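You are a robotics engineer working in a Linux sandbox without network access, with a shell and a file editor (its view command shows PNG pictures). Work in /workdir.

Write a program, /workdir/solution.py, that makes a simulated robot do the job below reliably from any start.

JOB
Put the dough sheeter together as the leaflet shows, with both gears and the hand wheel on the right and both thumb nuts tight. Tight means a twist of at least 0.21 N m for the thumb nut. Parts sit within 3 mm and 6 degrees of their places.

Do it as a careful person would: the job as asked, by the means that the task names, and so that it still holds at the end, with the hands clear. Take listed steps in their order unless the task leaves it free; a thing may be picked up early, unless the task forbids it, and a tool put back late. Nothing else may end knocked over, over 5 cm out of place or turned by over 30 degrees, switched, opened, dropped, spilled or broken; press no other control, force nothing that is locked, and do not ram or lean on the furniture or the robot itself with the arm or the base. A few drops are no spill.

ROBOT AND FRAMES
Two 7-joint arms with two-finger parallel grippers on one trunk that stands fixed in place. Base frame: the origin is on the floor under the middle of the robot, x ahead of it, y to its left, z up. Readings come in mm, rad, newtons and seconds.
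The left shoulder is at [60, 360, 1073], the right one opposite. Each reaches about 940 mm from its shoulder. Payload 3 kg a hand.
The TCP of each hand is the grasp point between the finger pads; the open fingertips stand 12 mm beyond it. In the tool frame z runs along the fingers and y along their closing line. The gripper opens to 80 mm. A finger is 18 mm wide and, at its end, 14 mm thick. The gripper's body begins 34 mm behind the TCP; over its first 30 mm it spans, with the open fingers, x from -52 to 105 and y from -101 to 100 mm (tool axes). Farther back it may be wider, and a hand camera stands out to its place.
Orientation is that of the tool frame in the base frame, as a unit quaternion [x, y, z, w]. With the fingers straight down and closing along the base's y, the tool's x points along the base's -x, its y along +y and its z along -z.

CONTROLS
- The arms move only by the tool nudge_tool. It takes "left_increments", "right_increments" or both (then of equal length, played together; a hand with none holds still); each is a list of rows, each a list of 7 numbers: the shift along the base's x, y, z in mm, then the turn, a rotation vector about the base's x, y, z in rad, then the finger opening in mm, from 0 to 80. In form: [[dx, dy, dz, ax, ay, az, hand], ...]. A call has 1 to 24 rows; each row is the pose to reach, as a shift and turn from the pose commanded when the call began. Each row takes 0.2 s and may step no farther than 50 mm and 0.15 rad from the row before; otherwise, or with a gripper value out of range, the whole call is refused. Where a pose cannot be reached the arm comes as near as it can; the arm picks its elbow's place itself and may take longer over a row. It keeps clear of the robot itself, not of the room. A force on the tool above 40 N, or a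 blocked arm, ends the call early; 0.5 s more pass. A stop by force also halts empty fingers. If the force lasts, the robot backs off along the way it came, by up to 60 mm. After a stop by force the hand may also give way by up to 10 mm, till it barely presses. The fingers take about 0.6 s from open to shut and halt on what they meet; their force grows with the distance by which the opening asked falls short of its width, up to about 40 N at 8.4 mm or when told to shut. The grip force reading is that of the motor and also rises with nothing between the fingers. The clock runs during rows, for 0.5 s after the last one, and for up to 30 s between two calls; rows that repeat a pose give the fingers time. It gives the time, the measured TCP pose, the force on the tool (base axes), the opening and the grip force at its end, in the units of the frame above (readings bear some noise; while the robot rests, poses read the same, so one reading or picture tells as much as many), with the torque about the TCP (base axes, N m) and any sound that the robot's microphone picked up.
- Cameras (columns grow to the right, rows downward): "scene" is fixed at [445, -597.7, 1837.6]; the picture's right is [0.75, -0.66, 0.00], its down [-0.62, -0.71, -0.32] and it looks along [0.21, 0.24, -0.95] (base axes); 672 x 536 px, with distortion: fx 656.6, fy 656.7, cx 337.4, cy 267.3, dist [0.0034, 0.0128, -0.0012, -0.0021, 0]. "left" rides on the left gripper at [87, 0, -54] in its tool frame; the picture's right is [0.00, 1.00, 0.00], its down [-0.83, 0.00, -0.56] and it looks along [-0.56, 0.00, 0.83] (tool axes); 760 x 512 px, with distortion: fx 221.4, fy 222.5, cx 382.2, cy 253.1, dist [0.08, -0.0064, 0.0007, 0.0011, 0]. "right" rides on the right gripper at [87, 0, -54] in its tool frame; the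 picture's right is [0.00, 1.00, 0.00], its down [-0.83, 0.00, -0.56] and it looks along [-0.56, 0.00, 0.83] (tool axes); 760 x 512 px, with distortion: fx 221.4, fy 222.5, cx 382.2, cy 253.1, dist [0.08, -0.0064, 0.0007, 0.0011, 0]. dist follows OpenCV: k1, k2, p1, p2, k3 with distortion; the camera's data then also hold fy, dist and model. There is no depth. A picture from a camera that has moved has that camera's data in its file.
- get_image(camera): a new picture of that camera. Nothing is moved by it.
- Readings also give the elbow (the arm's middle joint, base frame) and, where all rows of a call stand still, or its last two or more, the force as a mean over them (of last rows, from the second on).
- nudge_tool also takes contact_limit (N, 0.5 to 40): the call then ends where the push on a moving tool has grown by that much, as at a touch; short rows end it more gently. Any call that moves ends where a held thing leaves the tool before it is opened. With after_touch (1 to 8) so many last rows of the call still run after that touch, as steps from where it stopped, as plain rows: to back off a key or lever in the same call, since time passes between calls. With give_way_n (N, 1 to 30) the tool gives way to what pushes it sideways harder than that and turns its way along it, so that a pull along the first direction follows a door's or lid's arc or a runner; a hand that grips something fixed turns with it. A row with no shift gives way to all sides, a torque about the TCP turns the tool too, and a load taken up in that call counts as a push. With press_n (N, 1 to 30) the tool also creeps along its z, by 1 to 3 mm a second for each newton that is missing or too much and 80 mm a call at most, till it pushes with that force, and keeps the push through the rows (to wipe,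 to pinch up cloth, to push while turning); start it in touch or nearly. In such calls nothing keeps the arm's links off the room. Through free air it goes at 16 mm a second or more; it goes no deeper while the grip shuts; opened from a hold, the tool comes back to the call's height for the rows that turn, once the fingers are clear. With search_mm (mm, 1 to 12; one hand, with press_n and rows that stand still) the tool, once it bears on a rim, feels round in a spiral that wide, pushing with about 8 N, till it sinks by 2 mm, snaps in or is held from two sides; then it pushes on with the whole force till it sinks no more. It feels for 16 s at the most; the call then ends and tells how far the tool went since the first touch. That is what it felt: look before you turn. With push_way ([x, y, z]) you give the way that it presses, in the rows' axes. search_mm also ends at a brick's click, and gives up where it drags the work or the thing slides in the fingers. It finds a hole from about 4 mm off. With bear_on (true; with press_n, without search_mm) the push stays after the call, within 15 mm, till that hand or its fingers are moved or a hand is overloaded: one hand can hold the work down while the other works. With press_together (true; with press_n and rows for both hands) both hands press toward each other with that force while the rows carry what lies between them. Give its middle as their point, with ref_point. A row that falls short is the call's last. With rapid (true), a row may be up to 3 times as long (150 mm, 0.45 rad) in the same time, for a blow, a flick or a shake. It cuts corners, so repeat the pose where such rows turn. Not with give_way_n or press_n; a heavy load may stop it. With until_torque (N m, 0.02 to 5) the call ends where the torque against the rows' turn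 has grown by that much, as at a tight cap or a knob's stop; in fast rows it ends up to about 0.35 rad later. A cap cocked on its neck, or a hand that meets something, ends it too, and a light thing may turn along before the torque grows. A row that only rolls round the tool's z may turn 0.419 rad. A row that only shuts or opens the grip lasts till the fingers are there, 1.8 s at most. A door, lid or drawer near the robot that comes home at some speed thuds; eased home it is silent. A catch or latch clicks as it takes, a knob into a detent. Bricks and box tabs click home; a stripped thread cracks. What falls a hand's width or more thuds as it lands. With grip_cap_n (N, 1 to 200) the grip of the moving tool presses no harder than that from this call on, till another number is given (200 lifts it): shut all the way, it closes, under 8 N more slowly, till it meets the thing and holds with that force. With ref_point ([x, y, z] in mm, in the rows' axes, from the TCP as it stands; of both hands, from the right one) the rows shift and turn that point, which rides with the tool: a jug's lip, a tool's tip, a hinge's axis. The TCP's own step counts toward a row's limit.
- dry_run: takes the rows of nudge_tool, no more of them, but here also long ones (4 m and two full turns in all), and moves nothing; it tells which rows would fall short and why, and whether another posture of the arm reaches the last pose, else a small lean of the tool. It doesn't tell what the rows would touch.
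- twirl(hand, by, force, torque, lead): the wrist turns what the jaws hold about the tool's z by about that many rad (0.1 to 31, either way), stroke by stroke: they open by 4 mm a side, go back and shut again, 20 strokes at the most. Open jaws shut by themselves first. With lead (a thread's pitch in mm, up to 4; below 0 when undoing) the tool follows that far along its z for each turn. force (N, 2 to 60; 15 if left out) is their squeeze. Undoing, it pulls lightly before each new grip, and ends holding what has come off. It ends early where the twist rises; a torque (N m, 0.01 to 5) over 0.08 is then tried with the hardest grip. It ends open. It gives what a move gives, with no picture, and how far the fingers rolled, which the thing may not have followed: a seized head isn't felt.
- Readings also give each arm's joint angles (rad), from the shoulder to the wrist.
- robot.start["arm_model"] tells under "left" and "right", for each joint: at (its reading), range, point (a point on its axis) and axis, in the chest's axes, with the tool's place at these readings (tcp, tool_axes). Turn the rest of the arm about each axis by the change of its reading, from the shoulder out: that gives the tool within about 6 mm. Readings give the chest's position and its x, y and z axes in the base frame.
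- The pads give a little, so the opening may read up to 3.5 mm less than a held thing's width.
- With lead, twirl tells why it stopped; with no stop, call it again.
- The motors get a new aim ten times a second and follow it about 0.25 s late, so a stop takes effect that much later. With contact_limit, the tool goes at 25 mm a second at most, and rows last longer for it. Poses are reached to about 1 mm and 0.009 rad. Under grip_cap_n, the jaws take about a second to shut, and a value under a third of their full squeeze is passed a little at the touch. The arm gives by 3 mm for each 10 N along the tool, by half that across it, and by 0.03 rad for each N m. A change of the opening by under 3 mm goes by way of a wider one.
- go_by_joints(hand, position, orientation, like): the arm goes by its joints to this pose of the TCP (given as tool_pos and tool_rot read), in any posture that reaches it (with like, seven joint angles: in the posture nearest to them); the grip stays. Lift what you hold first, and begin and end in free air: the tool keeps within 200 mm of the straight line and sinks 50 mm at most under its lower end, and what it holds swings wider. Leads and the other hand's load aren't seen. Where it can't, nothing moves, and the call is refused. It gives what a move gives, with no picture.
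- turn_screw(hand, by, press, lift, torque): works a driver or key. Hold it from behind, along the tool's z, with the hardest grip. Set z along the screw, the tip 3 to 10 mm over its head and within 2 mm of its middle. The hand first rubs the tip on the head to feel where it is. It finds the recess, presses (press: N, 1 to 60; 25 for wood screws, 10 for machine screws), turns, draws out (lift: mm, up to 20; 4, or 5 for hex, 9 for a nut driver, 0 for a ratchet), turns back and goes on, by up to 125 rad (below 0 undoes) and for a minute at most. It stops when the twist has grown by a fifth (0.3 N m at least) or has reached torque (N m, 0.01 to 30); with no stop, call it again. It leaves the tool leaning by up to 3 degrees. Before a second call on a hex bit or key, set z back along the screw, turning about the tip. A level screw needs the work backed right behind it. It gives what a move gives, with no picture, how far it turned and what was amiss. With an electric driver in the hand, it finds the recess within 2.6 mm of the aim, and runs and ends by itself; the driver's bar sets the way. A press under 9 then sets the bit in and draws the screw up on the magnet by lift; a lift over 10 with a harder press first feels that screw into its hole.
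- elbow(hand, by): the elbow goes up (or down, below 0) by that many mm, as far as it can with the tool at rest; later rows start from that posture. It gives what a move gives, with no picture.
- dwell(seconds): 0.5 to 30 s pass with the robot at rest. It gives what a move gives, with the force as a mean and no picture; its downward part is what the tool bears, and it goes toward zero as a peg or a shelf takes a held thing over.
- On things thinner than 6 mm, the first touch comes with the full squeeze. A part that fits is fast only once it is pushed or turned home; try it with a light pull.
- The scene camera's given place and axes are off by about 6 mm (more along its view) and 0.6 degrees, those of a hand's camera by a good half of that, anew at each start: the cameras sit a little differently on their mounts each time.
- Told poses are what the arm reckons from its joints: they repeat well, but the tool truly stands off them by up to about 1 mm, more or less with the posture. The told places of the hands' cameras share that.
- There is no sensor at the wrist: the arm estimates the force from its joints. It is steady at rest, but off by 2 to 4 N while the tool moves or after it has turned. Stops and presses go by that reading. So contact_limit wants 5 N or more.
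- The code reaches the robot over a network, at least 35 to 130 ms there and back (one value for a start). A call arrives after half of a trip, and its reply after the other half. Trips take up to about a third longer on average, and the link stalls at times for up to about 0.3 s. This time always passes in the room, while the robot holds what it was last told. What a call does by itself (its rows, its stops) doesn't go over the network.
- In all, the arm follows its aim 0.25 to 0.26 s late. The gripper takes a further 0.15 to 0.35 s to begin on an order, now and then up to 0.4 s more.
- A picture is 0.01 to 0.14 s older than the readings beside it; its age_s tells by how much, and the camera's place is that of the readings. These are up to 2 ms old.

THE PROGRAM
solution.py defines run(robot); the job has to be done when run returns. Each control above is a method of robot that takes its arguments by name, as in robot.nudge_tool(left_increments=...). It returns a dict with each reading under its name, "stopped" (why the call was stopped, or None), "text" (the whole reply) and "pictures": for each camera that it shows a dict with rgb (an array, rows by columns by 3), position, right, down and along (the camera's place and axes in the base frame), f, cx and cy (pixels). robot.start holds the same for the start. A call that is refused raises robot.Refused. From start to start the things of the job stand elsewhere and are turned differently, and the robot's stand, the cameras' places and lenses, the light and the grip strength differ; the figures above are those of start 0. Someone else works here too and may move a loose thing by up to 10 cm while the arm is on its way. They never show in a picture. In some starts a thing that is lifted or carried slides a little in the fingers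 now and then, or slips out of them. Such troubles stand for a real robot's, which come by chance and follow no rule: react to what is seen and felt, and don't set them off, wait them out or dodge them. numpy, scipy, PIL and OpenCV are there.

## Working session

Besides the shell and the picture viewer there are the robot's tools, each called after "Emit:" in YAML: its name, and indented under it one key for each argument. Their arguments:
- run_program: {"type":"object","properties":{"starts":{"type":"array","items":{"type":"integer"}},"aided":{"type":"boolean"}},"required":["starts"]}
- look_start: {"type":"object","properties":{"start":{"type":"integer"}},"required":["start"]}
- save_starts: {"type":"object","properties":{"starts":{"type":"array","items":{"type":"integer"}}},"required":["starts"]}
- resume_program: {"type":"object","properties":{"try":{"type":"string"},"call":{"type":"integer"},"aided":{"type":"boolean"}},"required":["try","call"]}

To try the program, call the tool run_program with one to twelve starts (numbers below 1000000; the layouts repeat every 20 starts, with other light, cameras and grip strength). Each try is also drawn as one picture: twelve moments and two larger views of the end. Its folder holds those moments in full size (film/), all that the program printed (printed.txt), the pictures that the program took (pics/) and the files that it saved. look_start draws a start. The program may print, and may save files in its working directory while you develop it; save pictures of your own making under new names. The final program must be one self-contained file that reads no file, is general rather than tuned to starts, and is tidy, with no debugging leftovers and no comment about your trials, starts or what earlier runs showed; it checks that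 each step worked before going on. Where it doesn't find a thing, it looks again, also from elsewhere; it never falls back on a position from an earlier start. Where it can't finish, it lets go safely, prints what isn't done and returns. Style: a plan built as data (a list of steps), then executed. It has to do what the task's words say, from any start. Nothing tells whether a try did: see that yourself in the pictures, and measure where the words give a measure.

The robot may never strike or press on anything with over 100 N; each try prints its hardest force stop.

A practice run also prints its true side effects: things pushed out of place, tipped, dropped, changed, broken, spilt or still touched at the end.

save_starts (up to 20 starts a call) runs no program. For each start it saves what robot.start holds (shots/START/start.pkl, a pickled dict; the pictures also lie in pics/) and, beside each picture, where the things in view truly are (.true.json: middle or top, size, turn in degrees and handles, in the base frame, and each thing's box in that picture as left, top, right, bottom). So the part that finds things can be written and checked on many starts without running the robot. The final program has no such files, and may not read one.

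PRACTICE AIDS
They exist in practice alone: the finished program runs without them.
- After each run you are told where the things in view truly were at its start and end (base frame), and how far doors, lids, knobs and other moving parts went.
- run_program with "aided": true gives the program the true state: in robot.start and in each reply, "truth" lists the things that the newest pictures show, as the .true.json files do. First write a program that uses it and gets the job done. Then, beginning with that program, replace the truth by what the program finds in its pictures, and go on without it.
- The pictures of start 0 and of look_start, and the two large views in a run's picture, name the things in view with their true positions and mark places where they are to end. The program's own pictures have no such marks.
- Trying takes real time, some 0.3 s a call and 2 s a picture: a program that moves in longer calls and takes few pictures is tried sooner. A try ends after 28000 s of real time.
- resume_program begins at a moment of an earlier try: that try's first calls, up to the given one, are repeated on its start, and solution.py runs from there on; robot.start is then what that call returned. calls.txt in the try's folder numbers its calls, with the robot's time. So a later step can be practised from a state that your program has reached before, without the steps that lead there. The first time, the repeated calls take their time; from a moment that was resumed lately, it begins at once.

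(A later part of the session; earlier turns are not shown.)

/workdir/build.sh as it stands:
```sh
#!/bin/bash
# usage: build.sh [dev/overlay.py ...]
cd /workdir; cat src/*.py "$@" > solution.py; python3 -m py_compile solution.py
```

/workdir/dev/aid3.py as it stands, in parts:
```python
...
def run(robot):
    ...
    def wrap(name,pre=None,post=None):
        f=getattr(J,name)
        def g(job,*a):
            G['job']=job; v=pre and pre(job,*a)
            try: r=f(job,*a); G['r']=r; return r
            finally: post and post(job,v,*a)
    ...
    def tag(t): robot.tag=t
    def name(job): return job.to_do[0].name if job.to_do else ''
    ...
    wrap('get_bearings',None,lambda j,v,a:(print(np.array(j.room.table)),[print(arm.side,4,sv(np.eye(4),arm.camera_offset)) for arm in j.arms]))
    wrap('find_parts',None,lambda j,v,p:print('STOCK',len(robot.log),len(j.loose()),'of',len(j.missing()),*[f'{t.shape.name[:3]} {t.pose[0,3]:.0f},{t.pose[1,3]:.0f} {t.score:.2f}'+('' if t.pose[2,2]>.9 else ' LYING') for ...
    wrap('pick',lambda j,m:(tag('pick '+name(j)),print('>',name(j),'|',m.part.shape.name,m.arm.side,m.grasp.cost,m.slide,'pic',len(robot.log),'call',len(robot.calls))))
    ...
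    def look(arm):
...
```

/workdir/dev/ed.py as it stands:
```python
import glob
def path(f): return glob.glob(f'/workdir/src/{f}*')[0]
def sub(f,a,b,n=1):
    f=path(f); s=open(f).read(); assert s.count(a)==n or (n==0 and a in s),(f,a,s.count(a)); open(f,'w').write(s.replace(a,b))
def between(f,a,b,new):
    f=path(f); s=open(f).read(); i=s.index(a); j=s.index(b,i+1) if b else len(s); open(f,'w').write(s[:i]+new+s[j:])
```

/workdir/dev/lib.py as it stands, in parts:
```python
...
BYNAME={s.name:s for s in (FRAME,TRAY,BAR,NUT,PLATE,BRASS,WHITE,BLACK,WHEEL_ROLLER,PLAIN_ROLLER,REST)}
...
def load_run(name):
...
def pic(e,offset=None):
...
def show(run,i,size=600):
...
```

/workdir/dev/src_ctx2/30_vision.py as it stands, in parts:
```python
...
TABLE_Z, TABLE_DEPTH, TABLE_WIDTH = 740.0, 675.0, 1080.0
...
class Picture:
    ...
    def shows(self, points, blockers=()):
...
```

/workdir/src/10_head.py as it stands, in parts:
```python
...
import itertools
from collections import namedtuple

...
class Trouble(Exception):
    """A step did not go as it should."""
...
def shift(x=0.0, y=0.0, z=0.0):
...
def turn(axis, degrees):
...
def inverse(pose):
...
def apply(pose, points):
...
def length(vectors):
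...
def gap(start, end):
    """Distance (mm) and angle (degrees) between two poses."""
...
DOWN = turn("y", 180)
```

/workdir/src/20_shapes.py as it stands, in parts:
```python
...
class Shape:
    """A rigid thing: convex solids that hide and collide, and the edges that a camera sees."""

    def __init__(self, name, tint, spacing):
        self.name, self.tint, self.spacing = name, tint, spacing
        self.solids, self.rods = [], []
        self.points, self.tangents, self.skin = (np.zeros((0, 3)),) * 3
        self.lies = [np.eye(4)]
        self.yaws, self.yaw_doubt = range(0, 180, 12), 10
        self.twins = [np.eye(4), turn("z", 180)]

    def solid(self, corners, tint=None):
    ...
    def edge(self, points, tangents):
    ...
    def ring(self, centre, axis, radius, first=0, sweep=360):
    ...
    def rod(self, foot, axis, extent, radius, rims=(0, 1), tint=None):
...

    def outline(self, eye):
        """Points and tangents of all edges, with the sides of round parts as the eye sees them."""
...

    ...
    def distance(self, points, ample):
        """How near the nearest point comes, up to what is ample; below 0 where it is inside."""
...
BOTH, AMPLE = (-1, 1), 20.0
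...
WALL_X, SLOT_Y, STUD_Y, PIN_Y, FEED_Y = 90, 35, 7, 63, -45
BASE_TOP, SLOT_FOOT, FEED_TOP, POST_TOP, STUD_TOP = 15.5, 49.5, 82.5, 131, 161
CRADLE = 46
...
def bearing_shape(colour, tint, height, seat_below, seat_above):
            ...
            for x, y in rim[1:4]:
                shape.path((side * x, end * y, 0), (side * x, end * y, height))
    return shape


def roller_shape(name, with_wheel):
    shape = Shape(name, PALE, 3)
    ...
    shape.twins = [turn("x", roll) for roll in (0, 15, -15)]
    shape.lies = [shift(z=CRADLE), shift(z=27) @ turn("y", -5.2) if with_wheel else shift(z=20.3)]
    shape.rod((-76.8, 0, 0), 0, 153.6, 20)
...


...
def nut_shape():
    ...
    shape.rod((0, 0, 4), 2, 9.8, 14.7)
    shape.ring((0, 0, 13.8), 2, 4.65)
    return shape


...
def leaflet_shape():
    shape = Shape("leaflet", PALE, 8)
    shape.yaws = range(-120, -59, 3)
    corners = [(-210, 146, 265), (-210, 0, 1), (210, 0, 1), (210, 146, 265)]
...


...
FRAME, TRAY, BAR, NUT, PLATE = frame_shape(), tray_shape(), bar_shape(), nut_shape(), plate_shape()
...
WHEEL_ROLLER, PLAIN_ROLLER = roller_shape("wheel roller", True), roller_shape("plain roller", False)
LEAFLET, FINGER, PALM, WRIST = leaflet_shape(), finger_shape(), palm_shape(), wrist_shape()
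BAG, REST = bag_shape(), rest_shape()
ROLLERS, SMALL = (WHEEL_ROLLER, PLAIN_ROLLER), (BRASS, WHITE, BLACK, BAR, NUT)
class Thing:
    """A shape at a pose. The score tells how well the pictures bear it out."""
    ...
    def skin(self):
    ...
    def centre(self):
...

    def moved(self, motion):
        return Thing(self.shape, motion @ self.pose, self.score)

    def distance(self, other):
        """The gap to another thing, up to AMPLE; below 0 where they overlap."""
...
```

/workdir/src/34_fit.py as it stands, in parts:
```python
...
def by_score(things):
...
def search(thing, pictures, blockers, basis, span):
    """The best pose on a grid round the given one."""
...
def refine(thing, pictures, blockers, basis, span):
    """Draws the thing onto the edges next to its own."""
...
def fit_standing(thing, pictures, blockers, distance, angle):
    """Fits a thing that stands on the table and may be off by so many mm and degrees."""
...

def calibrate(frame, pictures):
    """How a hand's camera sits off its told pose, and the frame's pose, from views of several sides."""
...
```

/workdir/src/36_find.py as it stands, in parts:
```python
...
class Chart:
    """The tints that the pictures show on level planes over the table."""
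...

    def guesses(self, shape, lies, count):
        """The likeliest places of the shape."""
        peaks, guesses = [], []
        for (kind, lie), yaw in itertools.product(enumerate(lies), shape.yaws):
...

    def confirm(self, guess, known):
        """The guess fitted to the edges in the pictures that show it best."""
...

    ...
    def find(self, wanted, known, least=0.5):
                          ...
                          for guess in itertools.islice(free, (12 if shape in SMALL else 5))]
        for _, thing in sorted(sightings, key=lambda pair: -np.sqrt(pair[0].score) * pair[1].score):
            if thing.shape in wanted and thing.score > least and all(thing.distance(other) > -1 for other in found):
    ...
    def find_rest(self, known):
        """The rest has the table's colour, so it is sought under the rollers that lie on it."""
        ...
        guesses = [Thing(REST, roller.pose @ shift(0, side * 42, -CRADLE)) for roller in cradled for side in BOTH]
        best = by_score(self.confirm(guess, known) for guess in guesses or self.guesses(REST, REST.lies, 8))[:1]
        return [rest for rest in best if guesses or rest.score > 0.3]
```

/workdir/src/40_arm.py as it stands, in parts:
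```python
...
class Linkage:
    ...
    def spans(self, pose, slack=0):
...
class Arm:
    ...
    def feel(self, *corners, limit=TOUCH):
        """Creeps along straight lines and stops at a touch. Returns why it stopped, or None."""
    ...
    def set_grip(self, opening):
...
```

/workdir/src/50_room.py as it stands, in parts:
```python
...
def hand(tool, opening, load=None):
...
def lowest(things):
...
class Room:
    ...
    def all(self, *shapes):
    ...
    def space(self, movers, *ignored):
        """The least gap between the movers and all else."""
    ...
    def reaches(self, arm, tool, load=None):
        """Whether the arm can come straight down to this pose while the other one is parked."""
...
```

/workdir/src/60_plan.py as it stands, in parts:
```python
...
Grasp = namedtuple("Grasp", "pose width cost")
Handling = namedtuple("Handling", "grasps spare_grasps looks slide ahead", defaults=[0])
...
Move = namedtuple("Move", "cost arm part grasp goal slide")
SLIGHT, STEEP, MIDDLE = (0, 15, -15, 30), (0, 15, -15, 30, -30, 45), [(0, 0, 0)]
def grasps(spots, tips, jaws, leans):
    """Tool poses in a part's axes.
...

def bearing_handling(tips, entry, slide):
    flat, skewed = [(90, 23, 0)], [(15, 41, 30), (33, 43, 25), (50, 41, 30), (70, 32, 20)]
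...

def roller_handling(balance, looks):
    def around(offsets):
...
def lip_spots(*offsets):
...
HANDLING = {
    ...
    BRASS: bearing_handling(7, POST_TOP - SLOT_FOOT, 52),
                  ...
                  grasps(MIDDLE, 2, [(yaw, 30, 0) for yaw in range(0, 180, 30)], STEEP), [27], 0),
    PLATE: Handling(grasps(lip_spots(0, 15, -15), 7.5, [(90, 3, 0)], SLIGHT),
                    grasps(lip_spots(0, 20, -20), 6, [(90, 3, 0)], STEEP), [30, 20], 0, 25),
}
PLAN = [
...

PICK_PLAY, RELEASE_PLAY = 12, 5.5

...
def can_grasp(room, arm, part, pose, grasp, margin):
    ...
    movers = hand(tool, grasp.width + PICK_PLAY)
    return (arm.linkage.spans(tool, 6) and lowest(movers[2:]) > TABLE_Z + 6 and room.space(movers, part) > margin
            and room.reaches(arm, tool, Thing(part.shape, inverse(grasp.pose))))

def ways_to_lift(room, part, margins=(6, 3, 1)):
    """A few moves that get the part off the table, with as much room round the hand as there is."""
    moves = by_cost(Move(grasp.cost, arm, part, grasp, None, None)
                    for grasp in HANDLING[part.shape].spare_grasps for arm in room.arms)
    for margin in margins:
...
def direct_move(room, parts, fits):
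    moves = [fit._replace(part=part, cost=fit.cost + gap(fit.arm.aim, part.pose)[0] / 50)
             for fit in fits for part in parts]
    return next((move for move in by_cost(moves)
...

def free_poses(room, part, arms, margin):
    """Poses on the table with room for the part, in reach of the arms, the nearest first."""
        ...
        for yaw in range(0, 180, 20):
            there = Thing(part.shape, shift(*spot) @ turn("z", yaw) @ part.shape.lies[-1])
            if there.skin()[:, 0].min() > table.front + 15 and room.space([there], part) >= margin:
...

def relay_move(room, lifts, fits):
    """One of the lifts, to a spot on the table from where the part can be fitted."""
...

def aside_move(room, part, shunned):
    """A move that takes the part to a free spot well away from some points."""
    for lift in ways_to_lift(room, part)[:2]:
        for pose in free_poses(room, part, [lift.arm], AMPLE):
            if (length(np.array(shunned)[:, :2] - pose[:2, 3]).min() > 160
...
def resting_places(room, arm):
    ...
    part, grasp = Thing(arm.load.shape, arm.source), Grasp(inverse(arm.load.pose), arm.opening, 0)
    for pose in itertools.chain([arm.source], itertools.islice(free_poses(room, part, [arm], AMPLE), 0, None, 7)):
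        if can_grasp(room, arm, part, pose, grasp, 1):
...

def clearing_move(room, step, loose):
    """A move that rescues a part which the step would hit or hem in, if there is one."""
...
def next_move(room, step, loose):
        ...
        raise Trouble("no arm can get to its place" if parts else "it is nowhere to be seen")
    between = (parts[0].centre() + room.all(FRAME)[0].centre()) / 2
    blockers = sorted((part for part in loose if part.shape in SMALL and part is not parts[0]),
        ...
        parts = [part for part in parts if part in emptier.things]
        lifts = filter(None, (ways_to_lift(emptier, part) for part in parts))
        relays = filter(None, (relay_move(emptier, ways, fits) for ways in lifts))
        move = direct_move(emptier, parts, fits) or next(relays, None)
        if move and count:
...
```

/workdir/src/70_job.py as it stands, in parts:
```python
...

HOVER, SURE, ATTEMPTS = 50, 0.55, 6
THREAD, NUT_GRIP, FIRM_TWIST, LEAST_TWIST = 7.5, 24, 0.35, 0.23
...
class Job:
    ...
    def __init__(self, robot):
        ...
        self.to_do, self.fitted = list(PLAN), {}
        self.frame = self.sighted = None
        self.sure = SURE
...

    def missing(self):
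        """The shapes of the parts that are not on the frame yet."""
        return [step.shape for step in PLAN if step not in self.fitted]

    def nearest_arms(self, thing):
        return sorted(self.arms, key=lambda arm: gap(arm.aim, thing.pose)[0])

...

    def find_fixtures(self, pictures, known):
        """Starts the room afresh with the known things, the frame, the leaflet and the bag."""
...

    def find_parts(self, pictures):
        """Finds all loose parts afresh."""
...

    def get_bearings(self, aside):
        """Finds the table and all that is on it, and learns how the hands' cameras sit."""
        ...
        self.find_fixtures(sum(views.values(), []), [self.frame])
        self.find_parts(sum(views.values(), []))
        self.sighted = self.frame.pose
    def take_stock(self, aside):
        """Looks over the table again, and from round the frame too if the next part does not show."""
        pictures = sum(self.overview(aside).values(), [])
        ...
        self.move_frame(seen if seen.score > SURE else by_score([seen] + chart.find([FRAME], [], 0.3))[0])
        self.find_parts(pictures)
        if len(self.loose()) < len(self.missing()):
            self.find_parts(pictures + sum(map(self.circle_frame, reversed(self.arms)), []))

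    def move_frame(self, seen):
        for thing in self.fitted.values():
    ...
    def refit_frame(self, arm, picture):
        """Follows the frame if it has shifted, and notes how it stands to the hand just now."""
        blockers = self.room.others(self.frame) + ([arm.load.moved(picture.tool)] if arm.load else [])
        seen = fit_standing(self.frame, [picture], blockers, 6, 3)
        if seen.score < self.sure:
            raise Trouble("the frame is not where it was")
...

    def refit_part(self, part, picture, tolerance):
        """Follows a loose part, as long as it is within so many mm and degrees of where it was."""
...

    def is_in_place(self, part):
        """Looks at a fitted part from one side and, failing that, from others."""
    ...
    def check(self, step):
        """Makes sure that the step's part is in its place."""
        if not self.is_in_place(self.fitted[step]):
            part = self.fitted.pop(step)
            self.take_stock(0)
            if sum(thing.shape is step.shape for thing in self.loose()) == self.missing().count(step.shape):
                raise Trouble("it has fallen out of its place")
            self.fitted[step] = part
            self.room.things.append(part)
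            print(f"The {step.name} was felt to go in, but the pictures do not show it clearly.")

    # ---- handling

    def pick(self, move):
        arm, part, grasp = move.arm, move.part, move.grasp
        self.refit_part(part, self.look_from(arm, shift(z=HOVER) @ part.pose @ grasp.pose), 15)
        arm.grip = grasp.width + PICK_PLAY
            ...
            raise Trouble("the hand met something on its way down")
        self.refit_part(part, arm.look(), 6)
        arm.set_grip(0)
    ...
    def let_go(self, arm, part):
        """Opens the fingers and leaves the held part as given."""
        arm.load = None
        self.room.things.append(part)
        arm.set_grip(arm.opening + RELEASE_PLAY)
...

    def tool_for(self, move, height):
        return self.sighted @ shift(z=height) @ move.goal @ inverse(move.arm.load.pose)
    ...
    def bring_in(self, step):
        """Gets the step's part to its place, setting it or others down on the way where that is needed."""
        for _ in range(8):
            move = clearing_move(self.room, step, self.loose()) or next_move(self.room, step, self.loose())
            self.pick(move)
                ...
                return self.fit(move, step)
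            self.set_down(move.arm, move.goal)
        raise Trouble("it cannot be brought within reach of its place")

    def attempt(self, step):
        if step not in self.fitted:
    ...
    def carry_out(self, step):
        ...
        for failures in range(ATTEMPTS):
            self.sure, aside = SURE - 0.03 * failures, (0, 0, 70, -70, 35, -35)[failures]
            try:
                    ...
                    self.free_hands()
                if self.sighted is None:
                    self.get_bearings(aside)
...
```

```bash
cd /workdir && rm -rf dev/src_ctx4a && cp -r src dev/src_ctx4a && python3 - <<'EOF'
exec(open('/workdir/dev/ed.py').read())
# shapes
sub('20','''    """A rigid thing: convex solids that hide and collide, and the edges that a camera sees."""
''','''    """A rigid thing: convex solids that hide and collide, and the edges that a camera sees.

    Its lies are its poses on the table, the first being the right way up. Its twins are the turns
    after which it serves just as well.
    """
''')
sub('20','''        self.lies = [np.eye(4)]
        self.yaws, self.yaw_doubt = range(0, 180, 12), 10
''','''        self.lies, self.perches = [np.eye(4)], []
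        self.yaws, self.yaw_doubt, self.place_doubt = range(0, 180, 12), 10, 5
''')
sub('20','''    def outline(self, eye):''','''    def may_tumble(self, *turns):
        """Adds the ways in which it may lie after a fall."""
        for rotation in itertools.starmap(turn, turns):
            self.lies.append(shift(z=abs(rotation[2, :3]) @ self.half) @ rotation @ shift(*-self.middle))

    def attach(self, other, place):
        """Takes on the solids and edges of another shape that sits at that place."""
        for corners, _, tint in other.solids:
            self.solid(corners + place, tint)
        self.edge(other.points + place, other.tangents)
        self.rods += [(centres + place, along, radius) for centres, along, radius in other.rods]

    def outline(self, eye):''')
sub('20','''                shape.path((side * x, end * y, 0), (side * x, end * y, height))
''','''                shape.path((side * x, end * y, 0), (side * x, end * y, height))
    shape.may_tumble(("x", 90), ("y", 90))
    if seat_below != seat_above:
        shape.may_tumble(("x", -90), ("y", -90), ("x", 180))
''')
sub('20','''    shape.lies = [shift(z=CRADLE), shift(z=27)''','''    shape.perches = [shift(z=CRADLE)]
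    shape.lies = [shift(z=27)''')
sub('20','''    shape.ring((0, 0, 13.8), 2, 4.65)
''','''    shape.rod((0, 0, 0), 2, 4, 9, (0,))
    for z in (0, 13.8):
        shape.ring((0, 0, z), 2, 4.65)
    shape.may_tumble(("x", 90), ("x", -90), ("x", 180))
''')
sub('20','shape.yaws = range(-120, -59, 3)','shape.yaws, shape.place_doubt = range(-120, -59, 3), 40')
sub('20','''    def moved(self, motion):''','''    def lie(self):
        return max(self.shape.lies, key=lambda lie: lie[2, :3] @ self.pose[2, :3])

    def is_upright(self):
        return self.lie() is self.shape.lies[0]

    def moved(self, motion):''')
# fits
sub('34','''def calibrate(''','''def fit_propped(thing, pictures, blockers):
    """Fits a thing that may lie tilted, with one edge on something else."""
    for span in (spans(z=7, about_x=18, about_y=18), spans(4, 4, about_z=12)) * 2:
        thing = search(thing, pictures, blockers, shift(*thing.centre()), span)
    return refine(thing, pictures, blockers, shift(*thing.centre()), spans(3, 3, 3, 8, 8, 8))


def fit_held(thing, picture, blockers):
    """Fits a thing in the fingers. The more it would have slid or turned, the clearer that has to show."""
    tool, loose = picture.tool, thing.shape is not NUT
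    upright, sinking = shift(*tool[:3, 3]), spans(z=8)
    sliding, settling = spans(x=6 * loose, z=6, about_y=7), spans(2 * loose, 0.2, 2, 0.7, 3, 0.5)
    theories = [(0, np.eye(4), tool, spans(), settling / 40), (0.03, np.eye(4), upright, sinking, sinking),
                (0.07, np.eye(4), tool, sliding, settling)]
    theories += [(0.2, turn("y", tilt), tool, sliding, settling) for tilt in (14, -14, 28, -28)]
    theories.append((0.12, np.eye(4), tool, spans(z=3, about_x=15), spans(1, 0.5, 2, 3, 1, 0.5)))
    best, best_merit = thing, -1
    for odds, tilt, basis, coarse, fine in theories:
        if best_merit < 0.95 - odds:
            near = search(thing.moved(tool @ tilt @ inverse(tool)), [picture], blockers, basis, coarse)
            fit = refine(near, [picture], blockers, basis, fine)
            if fit.score - odds > best_merit:
                best, best_merit = fit, fit.score - odds
    return best


def calibrate(''')
# chart
sub('36','''    def guesses(self, shape, lies, count):
        """The likeliest places of the shape."""
        peaks, guesses = [], []''','''    def guesses(self, shape, count):
        """The likeliest places of the shape."""
        peaks, guesses, lies = [], [], shape.lies[:1] + shape.perches''')
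between('36','    def confirm','        for _, thing in sorted','''    def best_views(self, thing, known, count=3):
        probes = thing.skin()[::len(thing.shape.skin) // 20 + 1]

        def worth(picture):
            sight = picture.eye - thing.centre()
            return picture.shows(probes, known).mean() * sight[2] / (sight @ sight)

        return sorted(self.pictures, key=worth)[-count:]

    def confirm(self, guess, known):
        """The guess fitted to the edges in the pictures that show it best."""
        shape = guess.shape
        return fit_standing(guess, self.best_views(guess, known), known,
                            shape.place_doubt + shape.radius / 25, shape.yaw_doubt)

    def confirm_fallen(self, guess, known):
        """The same for a part that may lie any way up."""
        views, near = self.best_views(guess, known, 5), [thing for thing in known if thing.distance(guess) < AMPLE]
        fits = [fit_standing(Thing(guess.shape, guess.pose @ lie), views, known, 9, 90) for lie in guess.shape.lies]
        for propped in [fit_propped(fit, views, known) for fit in by_score(fits)[:3] if near and fit.score > 0.35]:
            propped.score -= 0.06
            fits.append(propped)
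        return by_score(fits)[0]

    def find(self, wanted, known, least=0.5, fallen=False):
        """Things of the wanted shapes, at most one for each mention, where no known thing is."""
        wanted, found, sightings = list(wanted), [], []
        for shape in dict.fromkeys(wanted):
            confirm = self.confirm_fallen if fallen and shape.lies[1:] else self.confirm
            free = [guess for guess in self.guesses(shape, 40)
                    if all(guess.distance(thing) > (-8 if fallen else -3) for thing in known)]
            clear = 0
            for guess in free[:12 if shape in SMALL else 5]:
                if clear < wanted.count(shape):
                    sightings.append((guess, confirm(guess, known)))
                    clear += fallen and len(wanted) == 1 and sightings[-1][1].score > 0.75
''')
sub('36','self.guesses(REST, REST.lies, 8)','self.guesses(REST, 8)')
# plan
between('60','def bearing_handling','def roller_handling','''def box_grasps(shape, lie):
    """Grasps from all sides on a small part that lies like that."""
    wide, deep, high = 2 * abs(lie[:3, :3]) @ shape.half
    jaws = [(yaw, abs(turn("z", yaw)[1, :2]) @ (wide, deep), 40 * (yaw % 90 > 0)) for yaw in range(0, 180, 18)]
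    spots = MIDDLE + [(x, y, 30) for x, y in ((8, 0), (-8, 0), (0, 8), (0, -8))]
    return [Grasp(inverse(lie) @ pose, width, cost + width / 2)
            for pose, width, cost in grasps(spots, high - (20 if shape is NUT and high > 20 else 11), jaws, STEEP)]


def turning_grasps(shape, lie, then):
    """Grasps that lean one way while the part has one lie, and the other way once it has the next."""
    up, side = lie[2, :3], then[2, :3]
    across = np.cross(up, side)
    basis = shift(*shape.middle + sum(way * max(22 - abs(way) @ shape.half, abs(way) @ shape.half - 9)
                                      for way in (up, side)))
    basis[:3, :3] = np.column_stack([side, across, up])
    return [Grasp(basis @ turn("z", flip) @ DOWN @ turn("y", lean), 2 * abs(across) @ shape.half, 0)
            for flip, lean in ((0, 54), (180, -36))]


def bearing_handling(tips, entry, slide):
    return Handling(grasps(MIDDLE, tips, [(90, 23, 0)], SLIGHT), [], [entry + 8], slide)


''')
sub('60','''    moves = by_cost(Move(grasp.cost, arm, part, grasp, None, None)
                    for grasp in HANDLING[part.shape].spare_grasps for arm in room.arms)''','''    choice = part.is_upright() and HANDLING[part.shape].spare_grasps or box_grasps(part.shape, part.lie())
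    moves = by_cost(Move(grasp.cost, arm, part, grasp, None, None) for grasp in choice for arm in room.arms)''')
sub('60','''    return (arm.linkage.spans(tool, 6) and lowest(movers[2:]) > TABLE_Z + 6 and room.space(movers, part) > margin
            and room.reaches(''','''    return (arm.linkage.spans(tool, 6) and lowest(movers[:2]) > TABLE_Z + 1 and lowest(movers[2:]) > TABLE_Z + 5
            and room.space(movers, part) > margin and room.reaches(''')
sub('60','for fit in fits for part in parts]','for fit in fits for part in parts if part.is_upright()]')
sub('60','def free_poses(room, part, arms, margin):','def free_poses(room, part, lie, arms, margin):')
sub('60','part.shape.lies[-1]','lie',2)
sub('60','free_poses(room, part, [lift.arm], AMPLE)','free_poses(room, part, part.lie(), [lift.arm], AMPLE)')
sub('60','''    for pose in itertools.chain([arm.source], itertools.islice(free_poses(room, part, [arm], AMPLE), 0, None, 7)):''','''    elsewhere = itertools.islice(free_poses(room, part, part.lie(), [arm], AMPLE), 0, None, 7)
    for pose in itertools.chain([arm.source], elsewhere):''')
between('60','def relay_move','def aside_move','''def relay_move(room, lifts, lie, sequels):
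    """One of the lifts, to a spot on the table from where one of the sequels can take the part on."""
    for margin in (AMPLE, 8) if lifts else ():
        part = lifts[0].part
        for pose in free_poses(room, part, lie, {move.arm for move in lifts[:1] + sequels[:1]}, margin):
            if not sequels or any(can_grasp(room, move.arm, part, pose, move.grasp, 0.6 * margin)
                                  for move in sequels[:4]):
                for lift in lifts:
                    if can_grasp(room, lift.arm, part, pose, lift.grasp, 0.4 * margin):
                        return lift._replace(goal=pose)
    return None


def handier_move(room, part, fits):
    """A move after which the part is nearer to being fitted: turned toward upright, or better placed."""
    lie, lies = part.lie(), part.shape.lies
    if part.is_upright():
        return relay_move(room, ways_to_lift(room, part), lie, fits)
    then = lies[1] if lie[2, 2] < -0.5 else lies[0]
    arms = sorted(room.arms, key=lambda arm: length(part.centre() - arm.linkage.shoulder))
    turns = [Move(0, arm, part, grasp, None, None) for arm in arms for grasp in turning_grasps(part.shape, lie, then)]
    ready = [move for move in turns if can_grasp(room, move.arm, part, part.pose, move.grasp, 4)]
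    return relay_move(room, ready, then, []) or relay_move(room, ways_to_lift(room, part), lie, turns)


''')
sub('60','''        lifts = filter(None, (ways_to_lift(emptier, part) for part in parts))
        relays = filter(None, (relay_move(emptier, ways, fits) for ways in lifts))
''','''        relays = filter(None, (handier_move(emptier, part, fits) for part in parts))
''')
sub('60','''    between = (parts[0]''','''    parts.sort(key=lambda part: not part.is_upright())
    between = (parts[0]''')
sub('60','''def clearing_move(''','''def lack_of_room(room, step):
    """By how much the frame has to go to its left for the step's part to clear what stands around."""
    frame, fixtures = room.all(FRAME)[0], room.all(REST, LEAFLET, BAG)
    for lack in (0, 10, 20, 25):
        coming = Thing(step.shape, frame.pose @ shift(-lack) @ shift(*step.place))
        if all(coming.distance(fixture) > 7 for fixture in fixtures):
            return lack
    return 0


def clearing_move(''')
sub('60','lip_spots(0, 15, -15), 7.5,','lip_spots(0, 15, -15), 5,')
sub('60','lip_spots(0, 20, -20), 6,','lip_spots(0, 20, -20), 5,')
sub('60','''PICK_PLAY, RELEASE_PLAY''','''POST_GRASPS = grasps([(-WALL_X, STUD_Y, 0)], POST_TOP - 12, [(90, 13.4, 0)], [0])
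PICK_PLAY, RELEASE_PLAY''')
# job
sub('70','HOVER, SURE, ATTEMPTS = 50, 0.55, 6','HOVER, SURE, CLEAR, ATTEMPTS = 50, 0.55, 0.65, 10')
sub('70','self.frame = self.sighted = None','self.frame = self.sighted = self.handled = None')
between('70','    def missing','    def nearest_arms','''    def missing(self):
        """The shapes of the parts that are known neither on the frame nor on the table."""
        shapes = Counter(step.shape for step in PLAN) - Counter(thing.shape for thing in self.room.things)
        return list(shapes.elements())

''')
sub('10','import namedtuple','import Counter, namedtuple')
sub('70','''    def find_fixtures(''','''    def circle(self, spot):
        """Close pictures of a spot on the table from all sides."""
        heights = (60, 90, 140, 200)[0 if set(self.missing()) <= set(SMALL) else 2:]
        pictures = []
        for arm in sorted(self.arms, key=lambda arm: length(spot - arm.linkage.shoulder)):
            for yaw in range(-150, 180, 60) if len(pictures) < 4 else ():
                tools = (shift(*spot[:2], TABLE_Z + z) @ turn("z", yaw) @ DOWN @ shift(x)
                         for z in heights for x in (25, -20, 70))
                tool = next((tool for tool in tools
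                             if self.room.space(hand(tool, 80)) > 8 and self.room.reaches(arm, tool)), None)
                if tool is not None:
                    pictures.append(self.look_from(arm, tool))
        return pictures

    def find_fixtures(''')
between('70','    def find_parts','    def get_bearings','''    def find_parts(self, pictures, fallen):
        """Finds the missing parts, and looks closer wherever there is doubt."""
        room, known, circled = self.room, list(self.room.things), []
        while True:
            room.things = list(known)
            chart = Chart(pictures, room.table, room.others(*room.all(REST)))
            for shapes in SEARCH_ORDER:
                room.things += chart.find([shape for shape in self.missing() if shape in shapes], room.things,
                                          fallen=fallen)
                if not room.all(REST) and PLAIN_ROLLER in shapes:
                    room.things += chart.find_rest(room.things)
            spots = [part.centre() for part in room.others(*known)
                     if part.shape in SMALL and (fallen and part.shape.lies[1:] or part.score < CLEAR)]
            if self.missing():
                spots += [self.handled.centre()] if self.handled else []
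                spots += list(apply(self.frame.pose, [(150, 30, 0), (0, 120, 0), (-140, 30, 0), (0, -115, 0)]))
            spots = [spot for spot in spots if all(length((spot - other)[:2]) > 35 for other in circled)]
            if not spots or len(circled) > 7:
                return
            circled.append(spots[0])
            pictures = pictures + self.circle(spots[0])

''')
sub('70','self.find_parts(sum(views.values(), []))','self.find_parts(sum(views.values(), []), fallen=False)')
sub('70','''again, and from round the frame too if the next part does not show."""''','''again. The part handled last, and any that has gone, is sought afresh."""''')
between('70','''        self.find_parts(pictures)
        if len''','    def move_frame','''        for part in self.loose():
            others = self.room.others(part)
            seen = fit_standing(part, chart.best_views(part, others), others, 5, min(part.shape.yaw_doubt, 10))
            part.pose, part.score = seen.pose, seen.score
            if part is self.handled or part.score < CLEAR:
                self.room.things.remove(part)
        self.find_parts(pictures, fallen=True)

''')
between('70','''        blockers = self.room.others(self.frame) +''','''        if seen.score < self.sure:''','''        tops = {step: part for step, part in self.fitted.items() if step.shape in (BAR, NUT) and step not in self.to_do}
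        whole = Thing(copy.deepcopy(FRAME), self.frame.pose)
        for step in tops:
            whole.shape.attach(step.shape, step.place)
        blockers = self.room.others(self.frame, *tops.values()) + ([arm.load.moved(picture.tool)] if arm.load else [])
        seen = fit_standing(whole, [picture], blockers, 6, 3)
''')
between('70','    def refit_part','    def is_in_place','''    def refit_part(self, part, picture, distance, angle):
        """Follows a loose part, as long as it is within so many mm and degrees of where it was."""
        seen = fit_standing(part, [picture], self.room.others(part), distance, min(part.shape.yaw_doubt, angle))
        if seen.score < self.sure or np.greater(gap(part.pose, seen.pose), (1.5 * distance, angle)).any():
            raise Trouble(f"the {part.shape.name} is not where it was")
        part.pose, part.score = seen.pose, seen.score

    def refit_load(self, arm, picture):
        arm.load = fit_held(arm.load.moved(picture.tool), picture, self.room.things).moved(inverse(picture.tool))

''')
between('70','''        if not self.is_in_place(self.fitted[step]):''','    # ---- handling','''        if not self.is_in_place(self.fitted[step]):
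            part = self.fitted.pop(step)
            self.room.things.remove(part)
            self.take_stock(0)
            if step.shape not in self.missing() and min(thing.score for thing in self.room.all(step.shape)) > SURE:
                raise Trouble("it has fallen out of its place")
            self.fitted[step] = part
            self.room.things.append(part)
            print(f"The {step.name} was felt to go in, but the pictures do not show it clearly.")

''')
sub('70','''        self.refit_part(part, self.look_from(arm, shift(z=HOVER) @ part.pose @ grasp.pose), 15)''','''        self.handled = part
        self.refit_part(part, self.look_from(arm, shift(z=HOVER) @ part.pose @ grasp.pose),
                        8 + part.shape.radius / 20, 20)''')
sub('70','self.refit_part(part, arm.look(), 6)','self.refit_part(part, arm.look(), 3 + part.shape.radius / 40, 8)')
sub('70','''        arm.load = None
        self.room.things.append(part)''','''        arm.load, self.handled = None, part
        self.room.things.append(part)''')
sub('70','''    def tool_for(''','''    def slide_frame(self, distance):
        """Draws the frame to its left by one of its posts."""
        frame = self.frame
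        for arm, grasp in itertools.product(self.nearest_arms(frame), POST_GRASPS):
            if all(can_grasp(self.room, arm, frame, frame.pose @ shift(-x), grasp, 3) for x in (0, distance)):
                self.refit_frame(arm, self.look_from(arm, shift(z=HOVER) @ frame.pose @ grasp.pose))
                arm.set_grip(grasp.width + PICK_PLAY)
                arm.feel(frame.pose @ grasp.pose)
                arm.set_grip(0)
                arm.feel(frame.pose @ shift(-distance) @ grasp.pose, limit=35)
                self.move_frame(Thing(FRAME, shift(*(arm.pose - frame.pose @ grasp.pose)[:2, 3]) @ frame.pose))
                arm.set_grip(grasp.width + PICK_PLAY)
                self.withdraw(arm)
                return self.take_stock(0)

    def tool_for(''')
sub('70','''        for _ in range(8):
            move = clearing_move''','''        lack = lack_of_room(self.room, step)
        if lack and gap(self.home, self.frame.pose)[0] + lack < 32:
            self.slide_frame(lack + 8)
        for _ in range(10):
            move = clearing_move''')
sub('70','''            self.set_down(move.arm, move.goal)
''','''            self.set_down(move.arm, move.goal)
            if self.handled.lie() is not move.part.lie():
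                self.take_stock(0)
''')
sub('70','self.frame = self.sighted = self.handled = None','self.frame = self.home = self.sighted = self.handled = None')
sub('70','''fallen=False)
        self.sighted = self.frame.pose''','''fallen=False)
        self.home = self.frame.pose''')
sub('70','if self.sighted is None:','if self.home is None:')
sub('70','SURE - 0.03 * failures, (0, 0, 70, -70, 35, -35)[failures]','SURE - 0.02 * failures, (0, 0, 70, -70, 35)[failures % 5]')
s=open('dev/aid3.py').read()
s=s.replace("def g(job,*a):","def g(job,*a,**k):").replace("r=f(job,*a);","r=f(job,*a,**k);")
a=s.index("    wrap('find_parts'"); b=s.index('\n',a)
s=s[:a]+'''    def err(t):
        T=[x for e in robot.log[-8:] for x in e['truth'] if x['name']==t.shape.name] or [x for x in robot.all.values() if x['name']==t.shape.name]
        if not T or t.shape not in SMALL: return ''
        x=min(T,key=lambda x:length(t.centre()-x['centre'])); return f" err {length(t.centre()-x['centre']):.0f} tilt {np.degrees(np.arccos(np.clip(t.pose[2,2],-1,1))):.0f}/{x['tilt']};"
    wrap('find_parts',lambda j,p:list(j.room.things),lambda j,v,p:print('STOCK',len(robot.log),'missing',len(j.missing()),*[f'{t.shape.name[:3]} {t.pose[0,3]:.0f},{t.pose[1,3]:.0f} {t.score:.2f}'+err(t) for t in j.room.others(*(v if len(v)>3 else []))]))
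    wrap('circle',lambda j,s:(tag('circle'),print('  circle',s[:2].round(),len(robot.log))),lambda j,v,s:robot.log[-1].update(room=[(t.shape.name,t.pose) for t in j.room.things]))
    wrap('slide_frame',lambda j,d:print('SLIDE',d))'''+s[b:]
open('dev/aid3.py','w').write(s)
EOF
grep -n "load=\|frame=" dev/aid3.py | wc -l; ./build.sh; cat > dev/heldtest.py <<'EOF'
exec(open('/workdir/dev/lib.py').read())
import collections
R=collections.defaultdict(list)
for d in sorted(sum((glob.glob(f'/workdir/runs/{a}_*') for a in sys.argv[1:]),[])):
    L=load_run(os.path.basename(d)); cur=None; s=int(d.split('start')[1])
    for i,e in enumerate(L):
        if 'load' not in e: cur=None; continue
        p=pic(e); sh=BYNAME[e['load'][0]]; off={WHEEL_ROLLER:(28.5,0,0),PLAIN_ROLLER:(5,0,0),NUT:(0,0,7)}.get(sh,sh.middle)
        cur=fit_held((cur or Thing(sh,e['load'][1])).moved(p.tool),p,[Thing(FRAME,e['frame'])] if 'frame' in e else []).moved(inverse(p.tool))
        T=[t for t in e['truth'] if t['name']==sh.name and length(np.array(t['centre'])-p.tool[:3,3])<90]
        if not T: continue
        c=apply(inverse(p.tool),T[0]['centre']); R[sh.name].append(np.r_[apply(cur.pose,off)-c,s,i,cur.score])
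for n,r in R.items():
    r=np.array(r); print(n,len(r),np.percentile(abs(r[:,:3]),80,axis=0),'score',np.percentile(r[:,5],[0,10,50]),[(int(x[3]),int(x[4]),x[[0,2]].round().tolist()) for x in r if abs(x[:3]).max()>2.6][:7])
EOF
python3 dev/heldtest.py 018
```

```text
3
flour tray 27 [1.28 0.53 0.93] score [0.87 0.89 0.94] []
brass bearing 25 [0.94 0.57 0.8 ] score [0.77 0.79 0.84] []
wheel roller 61 [2.05 0.59 1.52] score [0.68 0.82 0.9 ] [(42, 33, [-1.0, -3.0])]
white bearing 31 [1.32 0.64 1.19] score [0.41 0.44 0.83] [(46, 67, [3.0, -3.0])]
plain roller 8 [1.15 1.3  0.33] score [0.68 0.7  0.77] []
black bearing 19 [1.04 0.65 1.18] score [0.49 0.56 0.68] []
cap bar 12 [0.99 0.55 0.58] score [0.69 0.8  0.85] []
thumb nut 12 [1.26 0.66 0.69] score [0.76 0.79 0.83] []
feed plate 21 [1.3  1.2  0.77] score [0.8  0.82 0.89] [(49, 143, [3.0, -1.0])]
```

```bash
cd /workdir && wc -l src/* && cat build.sh && ls dev runs
```

```text
   82 src/10_head.py
  332 src/20_shapes.py
  130 src/30_vision.py
  160 src/34_fit.py
  114 src/36_find.py
  191 src/40_arm.py
  124 src/50_room.py
  246 src/60_plan.py
  409 src/70_job.py
 1788 total
#!/bin/bash
# usage: build.sh [dev/overlay.py ...]
cd /workdir; cat src/*.py "$@" > solution.py; python3 -m py_compile solution.py
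dev:
aid1.py
aid2.py
aid3.py
base0.py
cal2.pkl
cam0.py
data.py
dettest.py
ed.py
exp.py
exp_nut.py
fit0.py
hand2.pkl
heldtest.py
lib.py
mock.py
nuts.py
par.sh
plantest.py
shots2.pkl
slips.py
spy.py
src_ctx2
src_ctx4a
sum.py

runs:
002_start1
003_start2
004_start2
005_start2
006_start2
007_start2
008_start6
009_start6
010_start6
011_start0
011_start2
011_start3
011_start8
012_start20
012_start21
012_start22
012_start23
012_start24
012_start25
012_start26
012_start27
012_start28
012_start29
013_start30
013_start31
013_start32
013_start33
013_start34
013_start35
013_start36
013_start37
013_start38
013_start39
014_start3
014_start30
014_start33
015_start23
015_start25
015_start3
015_start30
016_start23
016_start25
016_start3
016_start30
017_start25
017_start3
017_start30
018_start40
018_start41
018_start42
018_start43
018_start44
018_start45
018_start46
018_start47
018_start48
018_start49
```

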